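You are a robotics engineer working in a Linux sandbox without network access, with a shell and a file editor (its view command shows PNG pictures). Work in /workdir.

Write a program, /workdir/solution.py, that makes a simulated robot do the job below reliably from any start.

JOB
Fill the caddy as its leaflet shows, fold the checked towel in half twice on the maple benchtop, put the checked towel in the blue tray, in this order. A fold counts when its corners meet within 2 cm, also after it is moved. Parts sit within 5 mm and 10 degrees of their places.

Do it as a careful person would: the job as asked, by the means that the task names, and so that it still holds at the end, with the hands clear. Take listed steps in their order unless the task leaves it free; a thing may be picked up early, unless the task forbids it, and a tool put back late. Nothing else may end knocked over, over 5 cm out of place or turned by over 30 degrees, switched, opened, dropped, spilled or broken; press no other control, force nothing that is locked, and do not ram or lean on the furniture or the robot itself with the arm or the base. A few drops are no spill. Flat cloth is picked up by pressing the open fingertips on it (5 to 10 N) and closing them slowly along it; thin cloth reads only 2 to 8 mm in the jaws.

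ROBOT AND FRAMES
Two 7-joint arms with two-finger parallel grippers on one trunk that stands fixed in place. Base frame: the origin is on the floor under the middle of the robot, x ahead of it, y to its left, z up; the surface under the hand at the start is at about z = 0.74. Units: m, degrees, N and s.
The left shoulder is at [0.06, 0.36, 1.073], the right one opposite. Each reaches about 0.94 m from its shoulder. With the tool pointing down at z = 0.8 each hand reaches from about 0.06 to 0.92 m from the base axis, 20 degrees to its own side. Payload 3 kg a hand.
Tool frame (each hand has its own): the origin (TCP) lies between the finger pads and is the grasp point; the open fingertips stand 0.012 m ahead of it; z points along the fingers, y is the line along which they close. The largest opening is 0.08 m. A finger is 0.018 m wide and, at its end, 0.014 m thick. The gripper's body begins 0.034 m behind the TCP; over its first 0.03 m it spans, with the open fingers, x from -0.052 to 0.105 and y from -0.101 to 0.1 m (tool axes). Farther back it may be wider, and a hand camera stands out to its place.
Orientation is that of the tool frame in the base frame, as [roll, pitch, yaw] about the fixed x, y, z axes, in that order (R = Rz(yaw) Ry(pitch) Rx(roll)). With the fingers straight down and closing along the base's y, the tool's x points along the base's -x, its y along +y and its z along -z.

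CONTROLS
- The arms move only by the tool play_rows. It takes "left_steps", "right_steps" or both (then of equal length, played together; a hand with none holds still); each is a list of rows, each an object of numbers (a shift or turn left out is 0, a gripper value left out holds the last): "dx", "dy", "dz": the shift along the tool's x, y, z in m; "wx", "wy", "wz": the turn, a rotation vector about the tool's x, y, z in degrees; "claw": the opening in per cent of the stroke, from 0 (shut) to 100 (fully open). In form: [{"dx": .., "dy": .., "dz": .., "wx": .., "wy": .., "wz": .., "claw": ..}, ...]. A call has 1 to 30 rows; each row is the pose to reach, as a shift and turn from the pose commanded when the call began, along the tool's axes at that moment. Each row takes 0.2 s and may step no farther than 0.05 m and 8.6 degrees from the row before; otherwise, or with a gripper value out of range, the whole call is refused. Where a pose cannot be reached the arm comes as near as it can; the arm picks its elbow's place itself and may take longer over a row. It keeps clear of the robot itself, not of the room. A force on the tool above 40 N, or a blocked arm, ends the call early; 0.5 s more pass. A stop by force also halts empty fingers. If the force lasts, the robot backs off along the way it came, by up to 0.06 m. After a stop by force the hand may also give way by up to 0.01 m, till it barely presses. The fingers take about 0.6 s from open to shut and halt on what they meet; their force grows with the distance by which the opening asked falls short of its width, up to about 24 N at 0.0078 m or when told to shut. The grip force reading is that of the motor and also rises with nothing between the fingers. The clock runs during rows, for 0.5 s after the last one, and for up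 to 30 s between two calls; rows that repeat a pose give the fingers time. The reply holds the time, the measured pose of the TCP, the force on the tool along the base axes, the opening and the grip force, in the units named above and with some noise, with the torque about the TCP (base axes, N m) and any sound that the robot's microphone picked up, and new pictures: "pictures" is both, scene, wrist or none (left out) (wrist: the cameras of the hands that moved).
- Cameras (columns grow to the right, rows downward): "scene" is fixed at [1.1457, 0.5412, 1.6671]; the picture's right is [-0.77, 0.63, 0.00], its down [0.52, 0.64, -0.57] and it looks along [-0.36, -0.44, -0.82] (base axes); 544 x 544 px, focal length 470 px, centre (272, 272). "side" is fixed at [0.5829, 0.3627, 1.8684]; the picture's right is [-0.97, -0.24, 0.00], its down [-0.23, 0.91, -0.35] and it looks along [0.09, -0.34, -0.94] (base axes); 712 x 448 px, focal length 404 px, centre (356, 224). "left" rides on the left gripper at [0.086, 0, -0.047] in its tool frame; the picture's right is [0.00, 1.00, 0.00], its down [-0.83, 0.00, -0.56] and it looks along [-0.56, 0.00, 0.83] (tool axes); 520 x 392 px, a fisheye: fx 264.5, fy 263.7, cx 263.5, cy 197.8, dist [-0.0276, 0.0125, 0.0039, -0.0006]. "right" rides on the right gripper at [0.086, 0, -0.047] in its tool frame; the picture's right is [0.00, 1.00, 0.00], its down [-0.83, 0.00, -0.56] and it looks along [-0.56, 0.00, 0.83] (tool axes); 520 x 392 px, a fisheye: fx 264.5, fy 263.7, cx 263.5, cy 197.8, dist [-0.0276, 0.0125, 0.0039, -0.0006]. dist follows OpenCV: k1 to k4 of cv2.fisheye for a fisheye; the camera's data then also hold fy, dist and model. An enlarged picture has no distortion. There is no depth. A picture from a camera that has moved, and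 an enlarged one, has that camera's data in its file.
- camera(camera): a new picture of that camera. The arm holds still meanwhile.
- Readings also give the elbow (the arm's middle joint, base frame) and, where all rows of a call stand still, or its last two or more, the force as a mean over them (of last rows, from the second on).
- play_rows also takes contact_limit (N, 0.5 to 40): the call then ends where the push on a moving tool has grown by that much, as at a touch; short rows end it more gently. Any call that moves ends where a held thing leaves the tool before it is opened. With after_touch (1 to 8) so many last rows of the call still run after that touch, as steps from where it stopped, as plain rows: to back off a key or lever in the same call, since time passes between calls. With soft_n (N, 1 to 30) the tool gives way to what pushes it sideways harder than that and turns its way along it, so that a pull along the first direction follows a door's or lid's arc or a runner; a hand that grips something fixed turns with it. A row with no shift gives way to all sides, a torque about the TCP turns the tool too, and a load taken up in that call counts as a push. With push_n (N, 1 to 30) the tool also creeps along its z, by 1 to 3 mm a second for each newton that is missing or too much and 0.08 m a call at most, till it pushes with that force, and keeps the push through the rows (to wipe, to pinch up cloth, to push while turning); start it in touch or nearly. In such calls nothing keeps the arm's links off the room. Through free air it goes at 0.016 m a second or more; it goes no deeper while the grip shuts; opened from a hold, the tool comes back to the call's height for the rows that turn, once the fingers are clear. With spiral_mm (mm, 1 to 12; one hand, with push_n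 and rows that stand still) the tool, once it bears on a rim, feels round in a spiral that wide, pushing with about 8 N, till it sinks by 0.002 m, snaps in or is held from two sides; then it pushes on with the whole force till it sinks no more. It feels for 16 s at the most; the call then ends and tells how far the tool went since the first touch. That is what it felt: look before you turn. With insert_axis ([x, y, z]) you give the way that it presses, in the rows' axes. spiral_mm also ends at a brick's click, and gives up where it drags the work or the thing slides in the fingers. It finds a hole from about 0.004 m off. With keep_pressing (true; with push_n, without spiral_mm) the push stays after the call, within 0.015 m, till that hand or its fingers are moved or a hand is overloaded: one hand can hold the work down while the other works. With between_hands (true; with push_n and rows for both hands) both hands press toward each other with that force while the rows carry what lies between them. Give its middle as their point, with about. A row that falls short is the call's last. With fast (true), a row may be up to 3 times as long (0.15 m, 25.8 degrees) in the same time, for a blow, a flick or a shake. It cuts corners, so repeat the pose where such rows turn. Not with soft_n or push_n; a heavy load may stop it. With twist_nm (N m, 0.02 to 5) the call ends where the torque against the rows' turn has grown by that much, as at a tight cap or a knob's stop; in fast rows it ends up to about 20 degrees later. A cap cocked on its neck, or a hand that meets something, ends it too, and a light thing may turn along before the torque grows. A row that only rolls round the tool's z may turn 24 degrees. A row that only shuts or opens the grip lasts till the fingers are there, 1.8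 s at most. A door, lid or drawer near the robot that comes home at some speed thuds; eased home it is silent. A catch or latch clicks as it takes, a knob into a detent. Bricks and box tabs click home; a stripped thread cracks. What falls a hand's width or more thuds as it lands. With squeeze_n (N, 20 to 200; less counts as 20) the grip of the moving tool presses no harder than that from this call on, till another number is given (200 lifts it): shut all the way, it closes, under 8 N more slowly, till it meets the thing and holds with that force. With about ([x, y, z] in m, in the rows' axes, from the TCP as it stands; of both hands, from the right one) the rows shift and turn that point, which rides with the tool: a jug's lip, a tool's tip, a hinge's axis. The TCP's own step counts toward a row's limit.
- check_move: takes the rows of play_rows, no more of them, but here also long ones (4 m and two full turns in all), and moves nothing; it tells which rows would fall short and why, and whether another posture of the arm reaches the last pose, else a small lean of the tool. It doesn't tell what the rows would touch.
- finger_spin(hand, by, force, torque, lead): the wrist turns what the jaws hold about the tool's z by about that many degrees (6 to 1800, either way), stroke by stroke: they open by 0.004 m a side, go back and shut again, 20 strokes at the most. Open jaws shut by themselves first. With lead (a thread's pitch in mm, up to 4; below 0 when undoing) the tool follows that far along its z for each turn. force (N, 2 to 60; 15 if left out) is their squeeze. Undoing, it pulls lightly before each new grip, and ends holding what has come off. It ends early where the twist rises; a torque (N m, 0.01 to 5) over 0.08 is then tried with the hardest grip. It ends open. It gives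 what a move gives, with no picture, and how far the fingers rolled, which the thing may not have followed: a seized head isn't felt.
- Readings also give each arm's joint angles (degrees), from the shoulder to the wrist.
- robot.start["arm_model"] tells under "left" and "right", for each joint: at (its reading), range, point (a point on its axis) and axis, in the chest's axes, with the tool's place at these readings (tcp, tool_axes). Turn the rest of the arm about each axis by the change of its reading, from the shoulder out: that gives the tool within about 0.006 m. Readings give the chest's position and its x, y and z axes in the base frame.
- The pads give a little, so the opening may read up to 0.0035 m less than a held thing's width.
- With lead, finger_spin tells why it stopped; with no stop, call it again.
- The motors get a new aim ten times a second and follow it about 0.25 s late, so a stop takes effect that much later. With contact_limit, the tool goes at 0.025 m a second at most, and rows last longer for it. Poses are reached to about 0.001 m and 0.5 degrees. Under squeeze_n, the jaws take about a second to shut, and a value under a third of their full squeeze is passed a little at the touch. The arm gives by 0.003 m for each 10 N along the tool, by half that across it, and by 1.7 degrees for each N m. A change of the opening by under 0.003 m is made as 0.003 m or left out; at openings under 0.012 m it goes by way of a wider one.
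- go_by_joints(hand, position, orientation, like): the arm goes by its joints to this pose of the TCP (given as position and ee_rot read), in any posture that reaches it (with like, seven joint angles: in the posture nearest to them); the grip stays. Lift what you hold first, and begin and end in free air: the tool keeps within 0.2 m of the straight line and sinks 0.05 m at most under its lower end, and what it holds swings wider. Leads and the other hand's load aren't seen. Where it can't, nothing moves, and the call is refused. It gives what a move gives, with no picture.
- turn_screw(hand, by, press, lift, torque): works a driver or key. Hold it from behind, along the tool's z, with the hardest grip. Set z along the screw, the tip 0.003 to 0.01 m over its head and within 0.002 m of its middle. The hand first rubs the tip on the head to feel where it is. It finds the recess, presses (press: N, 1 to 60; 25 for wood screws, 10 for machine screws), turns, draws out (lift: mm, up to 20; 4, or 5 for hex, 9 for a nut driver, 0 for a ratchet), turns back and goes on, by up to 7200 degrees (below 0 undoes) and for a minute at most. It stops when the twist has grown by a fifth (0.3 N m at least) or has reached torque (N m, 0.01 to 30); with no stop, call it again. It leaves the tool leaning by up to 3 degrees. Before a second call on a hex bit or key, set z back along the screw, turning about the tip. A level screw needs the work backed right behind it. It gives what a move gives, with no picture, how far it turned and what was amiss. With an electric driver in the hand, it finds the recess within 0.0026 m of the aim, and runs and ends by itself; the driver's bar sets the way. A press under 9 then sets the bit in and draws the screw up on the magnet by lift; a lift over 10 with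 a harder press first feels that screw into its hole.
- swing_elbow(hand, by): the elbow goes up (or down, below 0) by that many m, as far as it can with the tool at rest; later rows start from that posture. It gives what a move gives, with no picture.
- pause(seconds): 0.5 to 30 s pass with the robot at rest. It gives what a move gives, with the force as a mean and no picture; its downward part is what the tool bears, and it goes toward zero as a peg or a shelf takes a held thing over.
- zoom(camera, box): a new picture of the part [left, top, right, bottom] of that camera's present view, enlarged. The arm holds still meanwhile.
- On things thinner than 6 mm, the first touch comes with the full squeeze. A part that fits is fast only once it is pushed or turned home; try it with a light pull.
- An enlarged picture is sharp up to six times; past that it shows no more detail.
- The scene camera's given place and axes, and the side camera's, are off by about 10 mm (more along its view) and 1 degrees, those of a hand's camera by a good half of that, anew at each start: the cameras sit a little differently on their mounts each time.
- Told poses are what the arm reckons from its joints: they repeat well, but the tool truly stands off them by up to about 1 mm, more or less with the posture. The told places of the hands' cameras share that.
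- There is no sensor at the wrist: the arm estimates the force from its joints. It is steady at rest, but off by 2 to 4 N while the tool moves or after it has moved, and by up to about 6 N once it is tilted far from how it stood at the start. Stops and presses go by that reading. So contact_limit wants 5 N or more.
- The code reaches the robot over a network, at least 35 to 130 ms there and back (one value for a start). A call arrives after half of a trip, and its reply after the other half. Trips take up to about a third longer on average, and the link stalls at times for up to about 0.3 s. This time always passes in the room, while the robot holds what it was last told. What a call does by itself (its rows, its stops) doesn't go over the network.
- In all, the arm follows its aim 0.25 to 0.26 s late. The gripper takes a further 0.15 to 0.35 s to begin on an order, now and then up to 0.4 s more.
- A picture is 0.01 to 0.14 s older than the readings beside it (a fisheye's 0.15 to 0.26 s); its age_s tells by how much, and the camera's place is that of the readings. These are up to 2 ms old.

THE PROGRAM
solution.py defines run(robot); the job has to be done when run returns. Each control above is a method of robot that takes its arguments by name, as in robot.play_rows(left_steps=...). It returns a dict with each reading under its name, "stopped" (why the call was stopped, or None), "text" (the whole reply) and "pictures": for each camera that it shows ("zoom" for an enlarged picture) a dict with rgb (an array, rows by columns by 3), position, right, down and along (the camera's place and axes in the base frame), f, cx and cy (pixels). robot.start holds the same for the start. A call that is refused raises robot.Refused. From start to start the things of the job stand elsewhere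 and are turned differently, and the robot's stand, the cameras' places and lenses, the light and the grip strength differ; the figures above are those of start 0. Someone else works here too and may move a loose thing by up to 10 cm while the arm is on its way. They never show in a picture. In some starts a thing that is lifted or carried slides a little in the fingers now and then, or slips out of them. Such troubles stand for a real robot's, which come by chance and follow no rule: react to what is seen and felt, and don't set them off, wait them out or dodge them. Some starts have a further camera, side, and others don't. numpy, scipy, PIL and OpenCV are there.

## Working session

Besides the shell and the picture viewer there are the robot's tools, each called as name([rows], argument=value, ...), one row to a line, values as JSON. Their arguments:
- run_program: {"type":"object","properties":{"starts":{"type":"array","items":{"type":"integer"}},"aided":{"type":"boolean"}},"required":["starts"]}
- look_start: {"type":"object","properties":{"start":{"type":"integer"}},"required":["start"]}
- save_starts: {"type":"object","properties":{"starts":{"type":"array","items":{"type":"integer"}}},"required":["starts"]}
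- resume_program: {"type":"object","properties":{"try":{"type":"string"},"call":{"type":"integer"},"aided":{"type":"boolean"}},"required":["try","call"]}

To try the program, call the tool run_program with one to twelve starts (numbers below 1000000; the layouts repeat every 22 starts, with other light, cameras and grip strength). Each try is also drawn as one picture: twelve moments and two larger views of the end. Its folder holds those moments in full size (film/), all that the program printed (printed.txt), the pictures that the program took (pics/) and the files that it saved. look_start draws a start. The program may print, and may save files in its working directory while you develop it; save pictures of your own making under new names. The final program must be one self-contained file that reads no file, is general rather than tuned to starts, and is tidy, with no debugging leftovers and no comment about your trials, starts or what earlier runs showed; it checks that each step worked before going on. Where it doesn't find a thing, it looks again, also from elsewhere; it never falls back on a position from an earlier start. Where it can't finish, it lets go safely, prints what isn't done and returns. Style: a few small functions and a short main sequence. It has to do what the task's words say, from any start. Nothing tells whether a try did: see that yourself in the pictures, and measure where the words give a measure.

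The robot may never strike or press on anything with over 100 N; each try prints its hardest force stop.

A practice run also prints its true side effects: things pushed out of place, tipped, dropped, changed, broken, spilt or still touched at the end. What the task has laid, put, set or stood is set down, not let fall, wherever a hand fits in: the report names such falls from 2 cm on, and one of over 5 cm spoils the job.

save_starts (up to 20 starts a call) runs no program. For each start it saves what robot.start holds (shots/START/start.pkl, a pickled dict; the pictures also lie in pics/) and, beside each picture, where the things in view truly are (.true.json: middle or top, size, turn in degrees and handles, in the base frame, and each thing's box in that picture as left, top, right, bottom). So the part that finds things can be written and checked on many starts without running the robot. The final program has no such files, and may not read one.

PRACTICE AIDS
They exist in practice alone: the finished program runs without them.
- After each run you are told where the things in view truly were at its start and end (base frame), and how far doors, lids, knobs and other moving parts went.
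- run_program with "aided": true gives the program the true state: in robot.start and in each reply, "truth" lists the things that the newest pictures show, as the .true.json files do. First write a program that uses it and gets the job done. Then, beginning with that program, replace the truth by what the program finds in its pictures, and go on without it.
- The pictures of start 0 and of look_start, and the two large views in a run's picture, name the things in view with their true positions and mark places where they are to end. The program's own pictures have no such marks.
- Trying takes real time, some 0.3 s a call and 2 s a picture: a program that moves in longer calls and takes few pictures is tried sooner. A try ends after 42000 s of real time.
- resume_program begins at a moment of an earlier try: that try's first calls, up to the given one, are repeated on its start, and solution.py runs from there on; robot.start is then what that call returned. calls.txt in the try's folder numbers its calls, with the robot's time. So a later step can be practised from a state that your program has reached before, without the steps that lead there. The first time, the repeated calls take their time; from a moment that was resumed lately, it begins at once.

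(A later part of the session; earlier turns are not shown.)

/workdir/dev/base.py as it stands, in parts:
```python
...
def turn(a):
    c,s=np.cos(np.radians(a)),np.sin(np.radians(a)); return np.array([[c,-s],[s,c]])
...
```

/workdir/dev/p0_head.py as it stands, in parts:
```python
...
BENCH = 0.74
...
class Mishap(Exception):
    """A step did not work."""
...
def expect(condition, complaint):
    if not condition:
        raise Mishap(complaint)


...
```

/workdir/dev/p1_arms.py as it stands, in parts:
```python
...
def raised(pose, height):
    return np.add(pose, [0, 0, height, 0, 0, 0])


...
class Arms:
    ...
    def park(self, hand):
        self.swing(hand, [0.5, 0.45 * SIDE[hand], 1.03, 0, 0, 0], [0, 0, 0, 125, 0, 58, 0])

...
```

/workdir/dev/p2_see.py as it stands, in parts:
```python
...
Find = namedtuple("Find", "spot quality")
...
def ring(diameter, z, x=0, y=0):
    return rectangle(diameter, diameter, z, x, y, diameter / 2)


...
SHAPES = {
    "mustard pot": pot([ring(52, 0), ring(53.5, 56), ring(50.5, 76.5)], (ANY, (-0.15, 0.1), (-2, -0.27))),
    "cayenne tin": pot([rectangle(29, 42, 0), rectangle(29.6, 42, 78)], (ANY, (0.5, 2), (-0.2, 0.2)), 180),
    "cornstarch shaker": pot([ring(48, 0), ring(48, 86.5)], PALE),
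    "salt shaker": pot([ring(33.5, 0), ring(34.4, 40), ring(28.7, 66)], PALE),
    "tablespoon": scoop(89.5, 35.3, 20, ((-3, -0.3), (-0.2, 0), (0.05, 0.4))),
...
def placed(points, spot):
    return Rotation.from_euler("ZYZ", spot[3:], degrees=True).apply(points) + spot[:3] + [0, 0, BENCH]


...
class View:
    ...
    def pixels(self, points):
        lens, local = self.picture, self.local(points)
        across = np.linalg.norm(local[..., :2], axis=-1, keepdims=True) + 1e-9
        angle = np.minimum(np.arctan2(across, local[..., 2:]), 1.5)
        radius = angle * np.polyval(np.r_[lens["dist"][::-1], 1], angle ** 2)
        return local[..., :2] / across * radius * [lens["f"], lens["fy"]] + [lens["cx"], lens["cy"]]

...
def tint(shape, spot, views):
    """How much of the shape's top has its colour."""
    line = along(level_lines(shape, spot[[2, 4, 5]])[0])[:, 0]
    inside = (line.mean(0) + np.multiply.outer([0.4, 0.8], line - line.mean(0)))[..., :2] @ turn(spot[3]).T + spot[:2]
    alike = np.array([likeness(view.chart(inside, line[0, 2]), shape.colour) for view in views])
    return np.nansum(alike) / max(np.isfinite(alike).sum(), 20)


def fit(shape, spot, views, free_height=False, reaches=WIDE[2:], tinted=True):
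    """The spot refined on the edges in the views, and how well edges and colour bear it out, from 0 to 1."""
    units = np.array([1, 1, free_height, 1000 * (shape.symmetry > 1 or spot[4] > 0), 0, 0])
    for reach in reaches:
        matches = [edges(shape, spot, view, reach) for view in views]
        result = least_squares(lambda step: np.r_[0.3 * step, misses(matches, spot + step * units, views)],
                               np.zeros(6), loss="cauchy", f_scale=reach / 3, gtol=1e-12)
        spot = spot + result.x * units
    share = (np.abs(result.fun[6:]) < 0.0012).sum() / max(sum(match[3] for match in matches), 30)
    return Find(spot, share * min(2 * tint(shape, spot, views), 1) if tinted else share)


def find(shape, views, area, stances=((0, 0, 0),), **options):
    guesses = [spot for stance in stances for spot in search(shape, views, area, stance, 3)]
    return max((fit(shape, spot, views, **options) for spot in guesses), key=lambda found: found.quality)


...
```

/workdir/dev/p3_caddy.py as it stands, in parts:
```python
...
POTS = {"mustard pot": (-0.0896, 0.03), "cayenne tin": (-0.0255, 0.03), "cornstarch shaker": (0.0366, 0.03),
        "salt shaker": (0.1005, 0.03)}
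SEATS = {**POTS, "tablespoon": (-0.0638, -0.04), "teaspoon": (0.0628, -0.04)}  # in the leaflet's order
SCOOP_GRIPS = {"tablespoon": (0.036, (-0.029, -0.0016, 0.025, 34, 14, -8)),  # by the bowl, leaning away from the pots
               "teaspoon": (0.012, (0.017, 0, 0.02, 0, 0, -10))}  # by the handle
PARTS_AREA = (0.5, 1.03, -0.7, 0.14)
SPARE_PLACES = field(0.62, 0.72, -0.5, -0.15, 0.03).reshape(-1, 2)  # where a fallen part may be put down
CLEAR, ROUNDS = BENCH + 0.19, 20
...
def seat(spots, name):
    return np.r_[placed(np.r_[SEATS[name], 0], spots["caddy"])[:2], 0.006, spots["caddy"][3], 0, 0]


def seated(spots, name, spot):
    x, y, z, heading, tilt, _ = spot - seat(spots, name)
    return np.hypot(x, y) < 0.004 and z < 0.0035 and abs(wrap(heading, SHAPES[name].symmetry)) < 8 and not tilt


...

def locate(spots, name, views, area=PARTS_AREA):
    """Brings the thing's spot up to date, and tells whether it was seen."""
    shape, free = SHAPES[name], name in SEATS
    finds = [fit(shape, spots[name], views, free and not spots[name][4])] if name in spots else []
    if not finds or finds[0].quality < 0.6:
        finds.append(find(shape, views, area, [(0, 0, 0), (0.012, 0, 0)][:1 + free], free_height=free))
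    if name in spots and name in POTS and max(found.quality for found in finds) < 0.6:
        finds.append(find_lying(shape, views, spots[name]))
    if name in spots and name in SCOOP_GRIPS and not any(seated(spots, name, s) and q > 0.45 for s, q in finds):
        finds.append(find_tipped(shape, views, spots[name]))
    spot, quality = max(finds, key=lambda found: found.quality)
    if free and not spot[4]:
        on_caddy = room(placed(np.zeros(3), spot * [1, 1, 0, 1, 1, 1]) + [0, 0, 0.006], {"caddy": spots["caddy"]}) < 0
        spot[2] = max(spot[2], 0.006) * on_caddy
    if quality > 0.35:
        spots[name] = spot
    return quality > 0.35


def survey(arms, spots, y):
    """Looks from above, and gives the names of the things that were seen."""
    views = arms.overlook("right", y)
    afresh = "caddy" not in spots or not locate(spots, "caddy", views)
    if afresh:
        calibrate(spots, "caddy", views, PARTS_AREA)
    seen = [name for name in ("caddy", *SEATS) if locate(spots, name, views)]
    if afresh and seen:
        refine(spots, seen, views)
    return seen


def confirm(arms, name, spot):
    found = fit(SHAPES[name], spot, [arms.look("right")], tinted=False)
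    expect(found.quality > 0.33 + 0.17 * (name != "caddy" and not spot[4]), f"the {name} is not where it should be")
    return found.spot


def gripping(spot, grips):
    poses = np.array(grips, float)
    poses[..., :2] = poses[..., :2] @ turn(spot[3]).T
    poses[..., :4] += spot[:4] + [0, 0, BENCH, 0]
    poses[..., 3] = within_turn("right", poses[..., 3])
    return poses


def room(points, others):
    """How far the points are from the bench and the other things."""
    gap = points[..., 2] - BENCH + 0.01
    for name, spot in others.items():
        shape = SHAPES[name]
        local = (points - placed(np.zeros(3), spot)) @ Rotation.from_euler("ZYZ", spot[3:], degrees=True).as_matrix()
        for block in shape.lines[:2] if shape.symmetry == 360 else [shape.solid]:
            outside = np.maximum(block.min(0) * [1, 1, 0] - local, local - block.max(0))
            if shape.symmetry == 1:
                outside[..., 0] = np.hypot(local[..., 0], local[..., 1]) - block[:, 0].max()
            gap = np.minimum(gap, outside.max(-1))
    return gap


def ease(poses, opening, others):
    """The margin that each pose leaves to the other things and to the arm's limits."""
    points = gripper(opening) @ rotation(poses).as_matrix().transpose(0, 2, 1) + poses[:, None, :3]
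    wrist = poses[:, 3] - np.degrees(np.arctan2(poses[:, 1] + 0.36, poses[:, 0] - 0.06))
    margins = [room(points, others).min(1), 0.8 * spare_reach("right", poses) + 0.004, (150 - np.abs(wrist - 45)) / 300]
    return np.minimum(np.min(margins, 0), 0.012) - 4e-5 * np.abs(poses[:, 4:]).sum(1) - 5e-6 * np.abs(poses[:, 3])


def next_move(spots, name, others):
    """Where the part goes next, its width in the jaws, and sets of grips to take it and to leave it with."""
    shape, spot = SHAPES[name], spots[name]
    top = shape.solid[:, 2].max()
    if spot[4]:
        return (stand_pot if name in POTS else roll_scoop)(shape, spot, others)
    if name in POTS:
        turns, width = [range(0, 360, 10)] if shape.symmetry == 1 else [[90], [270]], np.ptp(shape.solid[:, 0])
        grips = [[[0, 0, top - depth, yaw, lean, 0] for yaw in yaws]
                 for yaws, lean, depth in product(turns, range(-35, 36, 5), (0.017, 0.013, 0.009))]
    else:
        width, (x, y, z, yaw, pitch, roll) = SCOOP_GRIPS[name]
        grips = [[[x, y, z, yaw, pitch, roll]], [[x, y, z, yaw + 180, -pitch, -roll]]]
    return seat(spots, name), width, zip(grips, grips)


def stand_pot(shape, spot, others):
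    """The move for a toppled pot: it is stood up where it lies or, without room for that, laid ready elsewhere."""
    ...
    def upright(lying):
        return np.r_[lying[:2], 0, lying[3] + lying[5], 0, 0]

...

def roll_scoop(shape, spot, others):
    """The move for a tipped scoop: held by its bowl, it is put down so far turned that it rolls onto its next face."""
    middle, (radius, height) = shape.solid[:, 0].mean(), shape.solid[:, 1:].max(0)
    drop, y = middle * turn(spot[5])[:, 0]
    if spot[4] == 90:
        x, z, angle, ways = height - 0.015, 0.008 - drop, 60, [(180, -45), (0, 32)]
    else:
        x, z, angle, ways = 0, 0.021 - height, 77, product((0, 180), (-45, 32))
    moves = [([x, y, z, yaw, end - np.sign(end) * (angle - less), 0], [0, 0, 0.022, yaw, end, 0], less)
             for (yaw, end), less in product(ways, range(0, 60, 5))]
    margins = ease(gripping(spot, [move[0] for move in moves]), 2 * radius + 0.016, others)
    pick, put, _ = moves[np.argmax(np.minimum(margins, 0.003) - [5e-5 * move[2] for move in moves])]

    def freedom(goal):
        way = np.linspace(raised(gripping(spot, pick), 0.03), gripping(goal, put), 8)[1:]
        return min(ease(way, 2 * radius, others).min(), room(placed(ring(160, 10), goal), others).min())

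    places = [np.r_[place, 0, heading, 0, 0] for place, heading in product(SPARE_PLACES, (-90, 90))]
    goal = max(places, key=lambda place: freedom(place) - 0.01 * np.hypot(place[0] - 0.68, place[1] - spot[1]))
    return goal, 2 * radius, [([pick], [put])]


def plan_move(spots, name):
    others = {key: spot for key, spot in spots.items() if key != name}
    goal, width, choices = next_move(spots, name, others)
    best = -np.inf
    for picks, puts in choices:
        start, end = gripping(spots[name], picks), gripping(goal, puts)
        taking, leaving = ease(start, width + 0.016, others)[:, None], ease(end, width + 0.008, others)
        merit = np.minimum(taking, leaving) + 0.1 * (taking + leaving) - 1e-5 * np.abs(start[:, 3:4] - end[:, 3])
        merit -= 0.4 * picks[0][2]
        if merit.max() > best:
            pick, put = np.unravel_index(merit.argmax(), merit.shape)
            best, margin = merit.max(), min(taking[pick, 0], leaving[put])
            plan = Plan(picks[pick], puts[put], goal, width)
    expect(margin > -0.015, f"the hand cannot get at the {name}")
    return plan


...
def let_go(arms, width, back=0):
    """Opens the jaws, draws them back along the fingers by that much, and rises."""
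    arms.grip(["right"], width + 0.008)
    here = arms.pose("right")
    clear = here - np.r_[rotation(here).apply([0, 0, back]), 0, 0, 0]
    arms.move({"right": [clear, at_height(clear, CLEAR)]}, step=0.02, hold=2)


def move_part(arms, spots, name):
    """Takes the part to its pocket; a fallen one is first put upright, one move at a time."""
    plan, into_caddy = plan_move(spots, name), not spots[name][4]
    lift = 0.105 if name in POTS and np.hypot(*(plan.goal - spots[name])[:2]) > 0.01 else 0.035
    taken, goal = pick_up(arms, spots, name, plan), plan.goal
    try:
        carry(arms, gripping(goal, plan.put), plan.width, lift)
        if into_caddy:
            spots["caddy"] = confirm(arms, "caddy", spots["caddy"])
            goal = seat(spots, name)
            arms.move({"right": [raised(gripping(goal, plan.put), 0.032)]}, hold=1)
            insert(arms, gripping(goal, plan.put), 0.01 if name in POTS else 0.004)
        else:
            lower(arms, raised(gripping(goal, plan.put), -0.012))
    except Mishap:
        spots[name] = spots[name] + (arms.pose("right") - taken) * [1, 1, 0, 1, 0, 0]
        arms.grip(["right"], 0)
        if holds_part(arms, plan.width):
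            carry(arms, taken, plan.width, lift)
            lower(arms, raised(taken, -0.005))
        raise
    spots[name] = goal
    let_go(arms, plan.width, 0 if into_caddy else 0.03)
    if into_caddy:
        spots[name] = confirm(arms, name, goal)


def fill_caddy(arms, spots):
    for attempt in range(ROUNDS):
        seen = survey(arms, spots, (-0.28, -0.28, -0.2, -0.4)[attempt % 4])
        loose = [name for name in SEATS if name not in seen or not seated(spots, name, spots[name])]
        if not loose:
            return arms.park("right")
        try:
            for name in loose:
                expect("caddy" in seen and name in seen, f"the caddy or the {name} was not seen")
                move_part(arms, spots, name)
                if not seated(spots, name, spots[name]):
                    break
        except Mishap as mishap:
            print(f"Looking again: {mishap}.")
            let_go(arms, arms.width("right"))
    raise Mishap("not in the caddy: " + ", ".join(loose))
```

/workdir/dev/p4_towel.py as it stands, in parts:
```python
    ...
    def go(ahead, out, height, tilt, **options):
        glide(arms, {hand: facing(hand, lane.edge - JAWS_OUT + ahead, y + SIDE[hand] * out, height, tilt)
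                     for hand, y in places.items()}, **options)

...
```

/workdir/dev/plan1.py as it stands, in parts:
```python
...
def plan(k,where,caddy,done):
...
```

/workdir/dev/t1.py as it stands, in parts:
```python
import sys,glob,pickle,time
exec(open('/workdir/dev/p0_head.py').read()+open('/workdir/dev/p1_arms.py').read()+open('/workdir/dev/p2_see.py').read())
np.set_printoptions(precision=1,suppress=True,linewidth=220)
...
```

```bash
cd /workdir/dev; grep -h 'plan_move teaspoon' ../runs/087_start4/note.txt | tail -1; python - <<'E'
def sub(f, a, b, n=1):
    s=open(f).read(); assert s.count(a)==n,(f,a,s.count(a)); open(f,'w').write(s.replace(a,b))
def cut(f,a,b,new):
    s=open(f).read(); i=s.index(a); j=s.index(b,i); open(f,'w').write(s[:i]+new+s[j:])
f='p2_see.py'
sub(f,'''def fit(shape''','''def relief(shape, spot, views):
    """How well colour tells the shape's silhouette from its surroundings; about 1 where the shape really is."""
    told = total = 0
    for view in views:
        inside = np.zeros(view.logs.shape[:2], np.uint8)
        for solid in (shape.solid, *shape.handle):
            cv2.fillConvexPoly(inside, cv2.convexHull(view.pixels(placed(solid, spot)).round().astype(np.int32)), 1)
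        near = (cv2.dilate(inside, np.ones((11, 11))) > 0) & np.isfinite(view.logs[..., 0])
        if near.sum() > 200:
            colours, sides = view.logs[near] - view.logs[near].mean(0), inside[near] - inside[near].mean()
            told, total = told + sides @ colours @ np.linalg.pinv(colours) @ sides, total + sides @ sides
    return told / max(0.75 * total, 1)


def fit(shape''')
sub(f,'''    return Find(spot, share * min(2 * tint(shape, spot, views), 1) if tinted else share)
''','''    if tinted:
        share *= min(2 * tint(shape, spot, views), 1) * (relief(shape, spot, views) if shape.handle else 1)
    return Find(spot, share)
''')
f='p3_caddy.py'
cut(f,'def locate(','def survey(','''def locate(spots, name, views, area=PARTS_AREA):
    """Brings the thing's spot up to date, and tells whether it was seen."""
    shape, free, last = SHAPES[name], name in SEATS, spots.get(name)
    finds = [] if last is None else [fit(shape, last, views, free and not last[4])]
    if not finds or finds[0].quality < 0.6 or last[4]:
        finds.append(find(shape, views, area, [(0, 0, 0), (0.012, 0, 0)][:1 + free], free_height=free))
    spot, quality = max(finds, key=lambda found: found.quality)
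    if last is not None and free and quality < (0.8 if shape.handle else 0.6):
        finds.append((find_tipped if shape.handle else find_lying)(shape, views, last))
        spot, quality = max(finds, key=lambda found: found.quality)
    if free and not spot[4]:
        on_caddy = room(np.r_[spot[:2], BENCH + 0.006], {"caddy": spots["caddy"]}) < 0 or spot[2] > 0.005
        spot[2] = max(spot[2], 0.006) * on_caddy
    if quality > 0.35:
        spots[name] = spot
    return quality > 0.35


''')
sub(f,'(name != "caddy" and not spot[4])','(name != "caddy" and not spot[2])')
sub(f,'gap = points[..., 2] - BENCH + 0.01','gap = 3 * (points[..., 2] - BENCH + 0.002)')
cut(f,'def next_move(','    if name in POTS:\n        turns','''def next_move(spots, name, others, balked):
    """Where the part goes next, its width in the jaws, and sets of grips to take it and to leave it with."""
    shape, spot = SHAPES[name], spots[name]
    top = shape.solid[:, 2].max()
    if name in SCOOP_GRIPS and (spot[2] or balked):
        return free_scoop(name, spot, others, balked)
    if spot[4]:
        return stand_pot(shape, spot, others)
''')
cut(f,'def roll_scoop(','def plan_move(','''def rolling_grips(name, spot):
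    """Grips on a tipped scoop's bowl, each with a pitch at which it rolls onto its next face when it is let go."""
    solid = SHAPES[name].solid
    (radius, height), (drop, y) = solid[:, 1:].max(0), solid[:, 0].mean() * turn(spot[5])[:, 0]
    if spot[4] == 90:
        place, ways = (height - 0.015, y, 0.008 - drop), [(180, 15, -45), (0, -28, 32)]
    else:
        place, ways = (0, y, 0.021 - height), [(0, 32, -45), (0, -45, 32), (180, 32, -45), (180, -45, 32)]
    return 2 * radius, [([*place, yaw, pitch, 0], last_pitch) for yaw, pitch, last_pitch in ways]


def shifting_grips(name, spot):
    """Grips from many sides by which a scoop can be moved as it lies, each with its pitch."""
    solid, (width, grip) = SHAPES[name].solid, SCOOP_GRIPS[name]
    if spot[4]:
        width = np.ptp(solid[:, 2 if spot[4] == 90 else 1])
        grip = placed(solid.mean(0), np.r_[0, 0, 0.01 - BENCH, 0, spot[4:]])
    yaws = np.add.outer([0, 180], range(-45, 46, 15)).ravel() + 90 * bool(spot[4])
    return width, [([*grip[:3], *angles], angles[1]) for angles in product(yaws, range(-30, 31, 10), range(-15, 16, 5))]


def free_scoop(name, spot, others, balked):
    """The move for a scoop that lies awkwardly: it is put down in the open and, if it can be, a face nearer upright."""
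    for grips in [rolling_grips, shifting_grips] if spot[4] and not balked else [shifting_grips]:
        width, choices = grips(name, spot)
        margins = ease(gripping(spot, [grip for grip, _ in choices]), width + 0.016, others)
        if margins.max() > 0.002:
            break
    pick, pitch = choices[margins.argmax()]
    put = [0, 0, 0.022, pick[3], pitch, pick[5]]

    def freedom(goal):
        way = np.linspace(gripping(spot, pick), gripping(goal, put), 12)[1:]
        return min(ease(raised(way, 0.02), width, others).min(), room(placed(ring(160, 10), goal), others).min())

    places = [np.r_[place, 0, heading, 0, 0] for place, heading in product(SPARE_PLACES, (-90, 90))]
    goal = max(places, key=lambda place: freedom(place) - 0.01 * np.hypot(place[0] - 0.68, place[1] - spot[1]))
    return goal, width, [([pick], [put])]


''')
sub(f,'def plan_move(spots, name):','def plan_move(spots, name, balked):')
sub(f,'next_move(spots, name, others)\n','next_move(spots, name, others, balked)\n')
sub(f,'def move_part(arms, spots, name):','def move_part(arms, spots, name, balked):')
sub(f,'''    plan, into_caddy = plan_move(spots, name), not spots[name][4]
''','''    plan = plan_move(spots, name, balked)
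    into_caddy = seated(spots, name, plan.goal)
''')
s=open(f).read(); open(f,'w').write(s[:s.index('def fill_caddy')]+'''def fill_caddy(arms, spots):
    focus, setbacks = PARTS_MIDDLE, 0
    for attempt in range(ROUNDS):
        seen = survey(arms, spots, (PARTS_MIDDLE + focus) / 2 + (0, 0, 0.08, -0.1)[setbacks % 4])
        loose = [name for name in SEATS if name not in seen or not seated(spots, name, spots[name])]
        if not loose:
            return arms.park("right")
        try:
            for name in loose:
                expect("caddy" in seen and name in seen, f"the caddy or the {name} was not seen")
                move_part(arms, spots, name, balked=setbacks % 3 == 2)
                focus, setbacks = PARTS_MIDDLE, 0
                if not seated(spots, name, spots[name]):
                    break
        except Mishap as mishap:
            print(f"Looking again: {mishap}.")
            focus = spots[name][1] if name in spots else PARTS_MIDDLE
            setbacks = 0 if isinstance(mishap, Slip) else setbacks + 1
            let_go(arms, arms.width("right"))
    raise Mishap("not in the caddy: " + ", ".join(loose))
''')
sub(f,'for attempt in range(ROUNDS)','for _ in range(ROUNDS)')
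sub(f,'PARTS_AREA = (0.5, 1.03, -0.7, 0.14)','PARTS_AREA, PARTS_MIDDLE = (0.5, 1.03, -0.7, 0.14), -0.28')
E
cat > t30.py <<'E'
# coverage of rescue plans for random scoop poses near the caddy
exec(open('/workdir/dev/off.py').read())
rng=np.random.default_rng(0)
def one(a):
    name,kind,seed=a; rng=np.random.default_rng(seed); sh=SHAPES[name]
    spots={'caddy':np.r_[0.845,rng.uniform(-.35,-.26),0,rng.uniform(-105,-75),0,0]}
    for n in SEATS: spots[n]=seat(spots,n)
    if name=='tablespoon': spots['teaspoon']=np.r_[0.6,-0.12,0,-90,0,0]
    u=rng.uniform(-.1,0) if name=='tablespoon' else rng.uniform(0.03,.08)
    mid,(r,h)=sh.solid[:,0].mean(),sh.solid[:,1:].max(0); sl=(r-.006)/(sh.handle[0].max()-mid)
    z=0.012*('ledge' in kind); v=rng.uniform(-.066,-.04) if z else rng.uniform(-.13,-.1); hd=spots['caddy'][3]+rng.uniform(-25,25); s=rng.choice([1,-1])
    xy=placed(np.r_[u,v,0],spots['caddy'])[:2]
    spots[name]=np.r_[xy,z,hd,0,0] if 'up' in kind else np.r_[xy,z+r+mid*sl,hd-90*s,90,s*(90-np.degrees(sl))] if 'side' in kind else np.r_[xy,z+h,hd-90,180,90]
    others={k:s for k,s in spots.items() if k!=name}
    goal,w,((pk,pt),)=free_scoop(name,spots[name],others,False)
    return round(1000*ease(gripping(spots[name],pk),w+.016,others)[0]+.04*np.abs(pk[0][4:]).sum()), pk[0][4]!=pt[0][4]
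with Pool(2) as p:
    for name in SCOOP_GRIPS:
        for kind in ('up ledge','side ledge','inv ledge','side','inv'):
            print(name,kind,' '.join(f"{m}{'r'*int(r)}" for m,r in p.map(one,[(name,kind,s) for s in range(20)])))
E
time python t30.py
```

```text
   plan_move teaspoon [  0.756  -0.321   0.76  -27.303  15.      0.   ] [  0.65   -0.35    0.762  90.    -45.      0.   ]
tablespoon up ledge 12 6 12 7 12 10 12 8 11 11 11 11 12 10 6 12 12 10 12 12
tablespoon side ledge 12 6 12 11r 11r 11r 11r 11r 11r 10 11r 11r 11r 10 11r 12 11r 11r 12 11r
tablespoon inv ledge 5r 6r 6r 5r 5r 5r 5r 6r 5r 6r 5r 5r 5r 5r 6r 5r 6r 5r 5r 6r
tablespoon side 11r 7r 12r 12r 12r 12r 12r 12r 12r 12 12r 12r 12r 12r 12r 12r 12r 12r 12r 12r
tablespoon inv 11r 10r 12r 7r 12r 12r 12r 12r 12r 12r 11r 12r 12r 12r 12r 12r 12r 12r 12r 12r
teaspoon up ledge 6 5 8 8 8 8 6 8 5 5 8 10 8 8 3 6 5 8 8 8
teaspoon side ledge 8 2 6 4r 6r 6r 6r 6r 6r 4 6r 6r 10 7 6r 7 4r 6r 10 5r
teaspoon inv ledge 5r -1 6r 5r 5r 5r 5r 6r 4r 6r 5r 5r 5 5r 6r 5r 5r 5r 5r 4r
teaspoon side 12r 6 12r 11r 12r 12r 12r 12r 12r 12r 12r 12r 12r 9r 12r 12r 12r 12r 12r 12r
teaspoon inv 12r 9r 12r 9r 12r 12r 12r 12r 12r 12r 12r 12r 12r 12r 12r 12r 12r 12r 12r 12r
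real	0m30.549s
user	0m55.013s
sys	0m0.781s
```

```bash
cd /workdir && wc -l dev/p[0-9]_*.py && cat dev/mk.sh
```

```text
   35 dev/p0_head.py
  128 dev/p1_arms.py
  255 dev/p2_see.py
  302 dev/p3_caddy.py
  323 dev/p4_towel.py
   39 dev/p5_main.py
 1082 total
#!/bin/bash
# mk.sh [x-file]: no argument = final program; else logging + that experiment
cd /workdir/dev
python - "$@" <<'PY'
import sys, glob, ast
files = sorted(glob.glob('p[0-9]_*.py')) + (['dbg.py'] + sys.argv[1:] if sys.argv[1:] else [])
text = '\n\n\n'.join(open(f).read().strip('\n') for f in files) + '\n'
ast.parse(text); open('../solution.py', 'w').write(text); print(text.count('\n'), 'lines')
PY
```

```bash
cd /workdir && cat dev/p0_head.py dev/p1_arms.py
```

```text
"""Fills the seasoning caddy, folds the checked towel in half twice and lays it in the blue tray."""
from collections import namedtuple
from itertools import product

import cv2
import numpy as np
from scipy.optimize import least_squares
from scipy.spatial.transform import Rotation

BENCH = 0.74
SIDE = {"left": 1, "right": -1}


class Mishap(Exception):
    """A step did not work."""


class Slip(Mishap):
    """The robot felt something leave the jaws."""


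def expect(condition, complaint):
    if not condition:
        raise Mishap(complaint)


def turn(angle):
    c, s = np.cos(np.radians(angle)), np.sin(np.radians(angle))
    return np.array([[c, -s], [s, c]])


def wrap(angle, period=360):
    return (angle + period / 2) % period - period / 2


# The arms. A pose is x, y, z, yaw, pitch, roll; at zero angles the fingers point down, the camera toward the robot.


def rotation(pose):
    return Rotation.from_euler("ZYX", np.asarray(pose, float)[..., 3:] + [180, 0, 180], degrees=True)


def raised(pose, height):
    return np.add(pose, [0, 0, height, 0, 0, 0])


def at_height(pose, z):
    return raised(pose, z - pose[2])


def within_turn(hand, yaw):
    """The same yaw, counted within the range that the hand's wrist can turn through."""
    return wrap(yaw + 45 * SIDE[hand]) - 45 * SIDE[hand]


def spare_reach(hand, pose):
    fingers = rotation(pose).apply([0, 0, 1])
    arm = np.asarray(pose)[..., :3] - 0.207 * fingers - [0.06, 0.36 * SIDE[hand], 1.073]
    return 0.712 - np.hypot((arm * fingers).sum(-1), np.linalg.norm(np.cross(arm, fingers), axis=-1) - 0.088)


def claw(opening):
    return min(float(opening) / 0.0008, 100.0)


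def finger(opening, side):
    """Points on a finger, in the tool's frame."""
    outline = [(0, 0.012), (0.014, 0.012), (0.014, -0.004), (0.02, -0.013), (0.026, -0.022), (0.026, -0.034)]
    return np.array([[x, side * (opening / 2 + y), z] for x in (-0.01, 0, 0.01) for y, z in outline])


def gripper(opening):
    """Points on the fingers, the gripper's body, its camera and the wrist, in the tool's frame."""
    body = [*product((-0.019, 0, 0.019), np.linspace(-0.1, 0.1, 17), [-0.034]),
            *product((-0.024, 0.024), np.linspace(-0.1, 0.1, 11), [-0.07]),
            *product((-0.055, -0.03), (-0.018, 0, 0.018), (-0.046, -0.083, -0.12, -0.16))]
    camera = [[x, y, z] for y in (-0.014, 0, 0.014) for x, z in ((0.098, -0.049), (0.077, -0.062), (0.111, -0.07))]
    return np.vstack([finger(opening, 1), finger(opening, -1), body, camera])


class Arms:
    def __init__(self, robot):
        self.robot, self.reading, self.aims, self.woods = robot, robot.start, {}, {}
        self.mounts = {hand: np.zeros(6) for hand in SIDE}

    def call(self, control, **arguments):
        try:
            reply = getattr(self.robot, control)(**arguments)
        except self.robot.Refused as refusal:
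            raise Mishap(f"{control} was refused: {refusal}")
        self.reading = {**self.reading, **reply}
        return reply

    def pose(self, hand):
        roll, pitch, yaw = self.reading[hand + "_ee_rot"]
        pose = np.r_[self.reading[hand + "_position"], within_turn(hand, yaw - 180), pitch, wrap(roll - 180)]
        aim = self.aims.get(hand, pose)
        return np.r_[pose[:3], aim[3:]] if (rotation(aim).inv() * rotation(pose)).magnitude() < 0.035 else pose

    def width(self, hand):
        return self.reading[hand + "_gripper_width"]

    def rows(self, hand, path, opening):
        back = Rotation.from_euler("xyz", self.reading[hand + "_ee_rot"], degrees=True).inv()
        steps = np.c_[back.apply(path[:, :3] - self.pose(hand)[:3]), (back * rotation(path)).as_rotvec(degrees=True)]
        self.aims[hand] = path[-1]
        jaws = {} if opening is None else {"claw": claw(opening)}
        return [dict(zip(("dx", "dy", "dz", "wx", "wy", "wz"), step), **jaws) for step in steps.tolist()]

    def move(self, routes, step=0.04, opening=None, hold=0, **feel):
        """Takes the hands through their poses together. With a contact limit, tells whether they touched something."""
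        routes = {hand: np.vstack([self.pose(hand), route]) for hand, route in routes.items()}
        legs = np.abs(np.diff(list(routes.values()), axis=1))
        counts = np.maximum(np.linalg.norm(legs[..., :3], axis=-1) / step, legs[..., 3:].sum(-1) / 7.5).max(0)
        times = np.concatenate([leg + np.linspace(0, 1, int(count) + 2)[1:] for leg, count in enumerate(counts)]
                               + [[len(counts)] * hold])
        for first in range(0, len(times), 30):
            paths = {hand: np.transpose([np.interp(times[first:first + 30], range(len(route)), c) for c in route.T])
                     for hand, route in routes.items()}
            steps = {hand + "_steps": self.rows(hand, path, opening) for hand, path in paths.items()}
            stop = self.call("play_rows", **steps, **feel)["stopped"]
            if stop and "left the tool" in stop:
                raise Slip("something has slipped out of the jaws")
            if stop:
                expect(feel, stop)
                return True
            for hand, path in paths.items():
                if np.linalg.norm(self.pose(hand)[:3] - path[-1, :3]) > 0.015:
                    self.swing(hand, self.pose(hand), list(self.reading[hand + "_joint angles"]))
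                    raise Mishap(f"the {hand} hand fell short")
        return False

    def swing(self, hand, pose, posture):
        self.aims[hand] = np.array(pose, float)
        stop = self.call("go_by_joints", hand=hand, position=self.aims[hand][:3].tolist(), like=posture,
                         orientation=rotation(pose).as_euler("xyz", degrees=True).tolist())["stopped"]
        expect(not stop, stop)

    def park(self, hand):
        self.swing(hand, [0.5, 0.45 * SIDE[hand], 1.03, 0, 0, 0], [0, 0, 0, 125, 0, 58, 0])

    def grip(self, hands, opening):
        steps = {hand + "_steps": [{"claw": claw(opening)}] * 2 for hand in hands}
        if self.call("play_rows", **steps)["stopped"]:
            self.call("play_rows", **steps)

    def look(self, hand):
        pose, picture = self.pose(hand), self.call("camera", camera=hand)["pictures"][hand]
        fingers = [np.vstack([finger(self.width(hand), side), [[0.012, side * 0.07, -0.06]]]) for side in (1, -1)]
        fingers = [rotation(pose).apply(points) + pose[:3] for points in fingers]
        view = View(picture, self.mounts[hand], fingers, self.woods.get(hand))
        self.woods.setdefault(hand, view.wood)
        return view

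    def overlook(self, hand, y):
        """Views down on a part of the bench, from different places and with the camera turned and tilted."""
        views = []
        for x, yaw, pitch in ((0.7, -80, -30), (0.72, 0, 12), (0.645, 0, -20), (0.695, 90, -30), (0.74, 170, -30)):
            self.move({hand: [[x, y, 0.98, -SIDE[hand] * yaw, pitch, 0]]}, opening=0.08, hold=2)
            views.append(self.look(hand))
        return views
```

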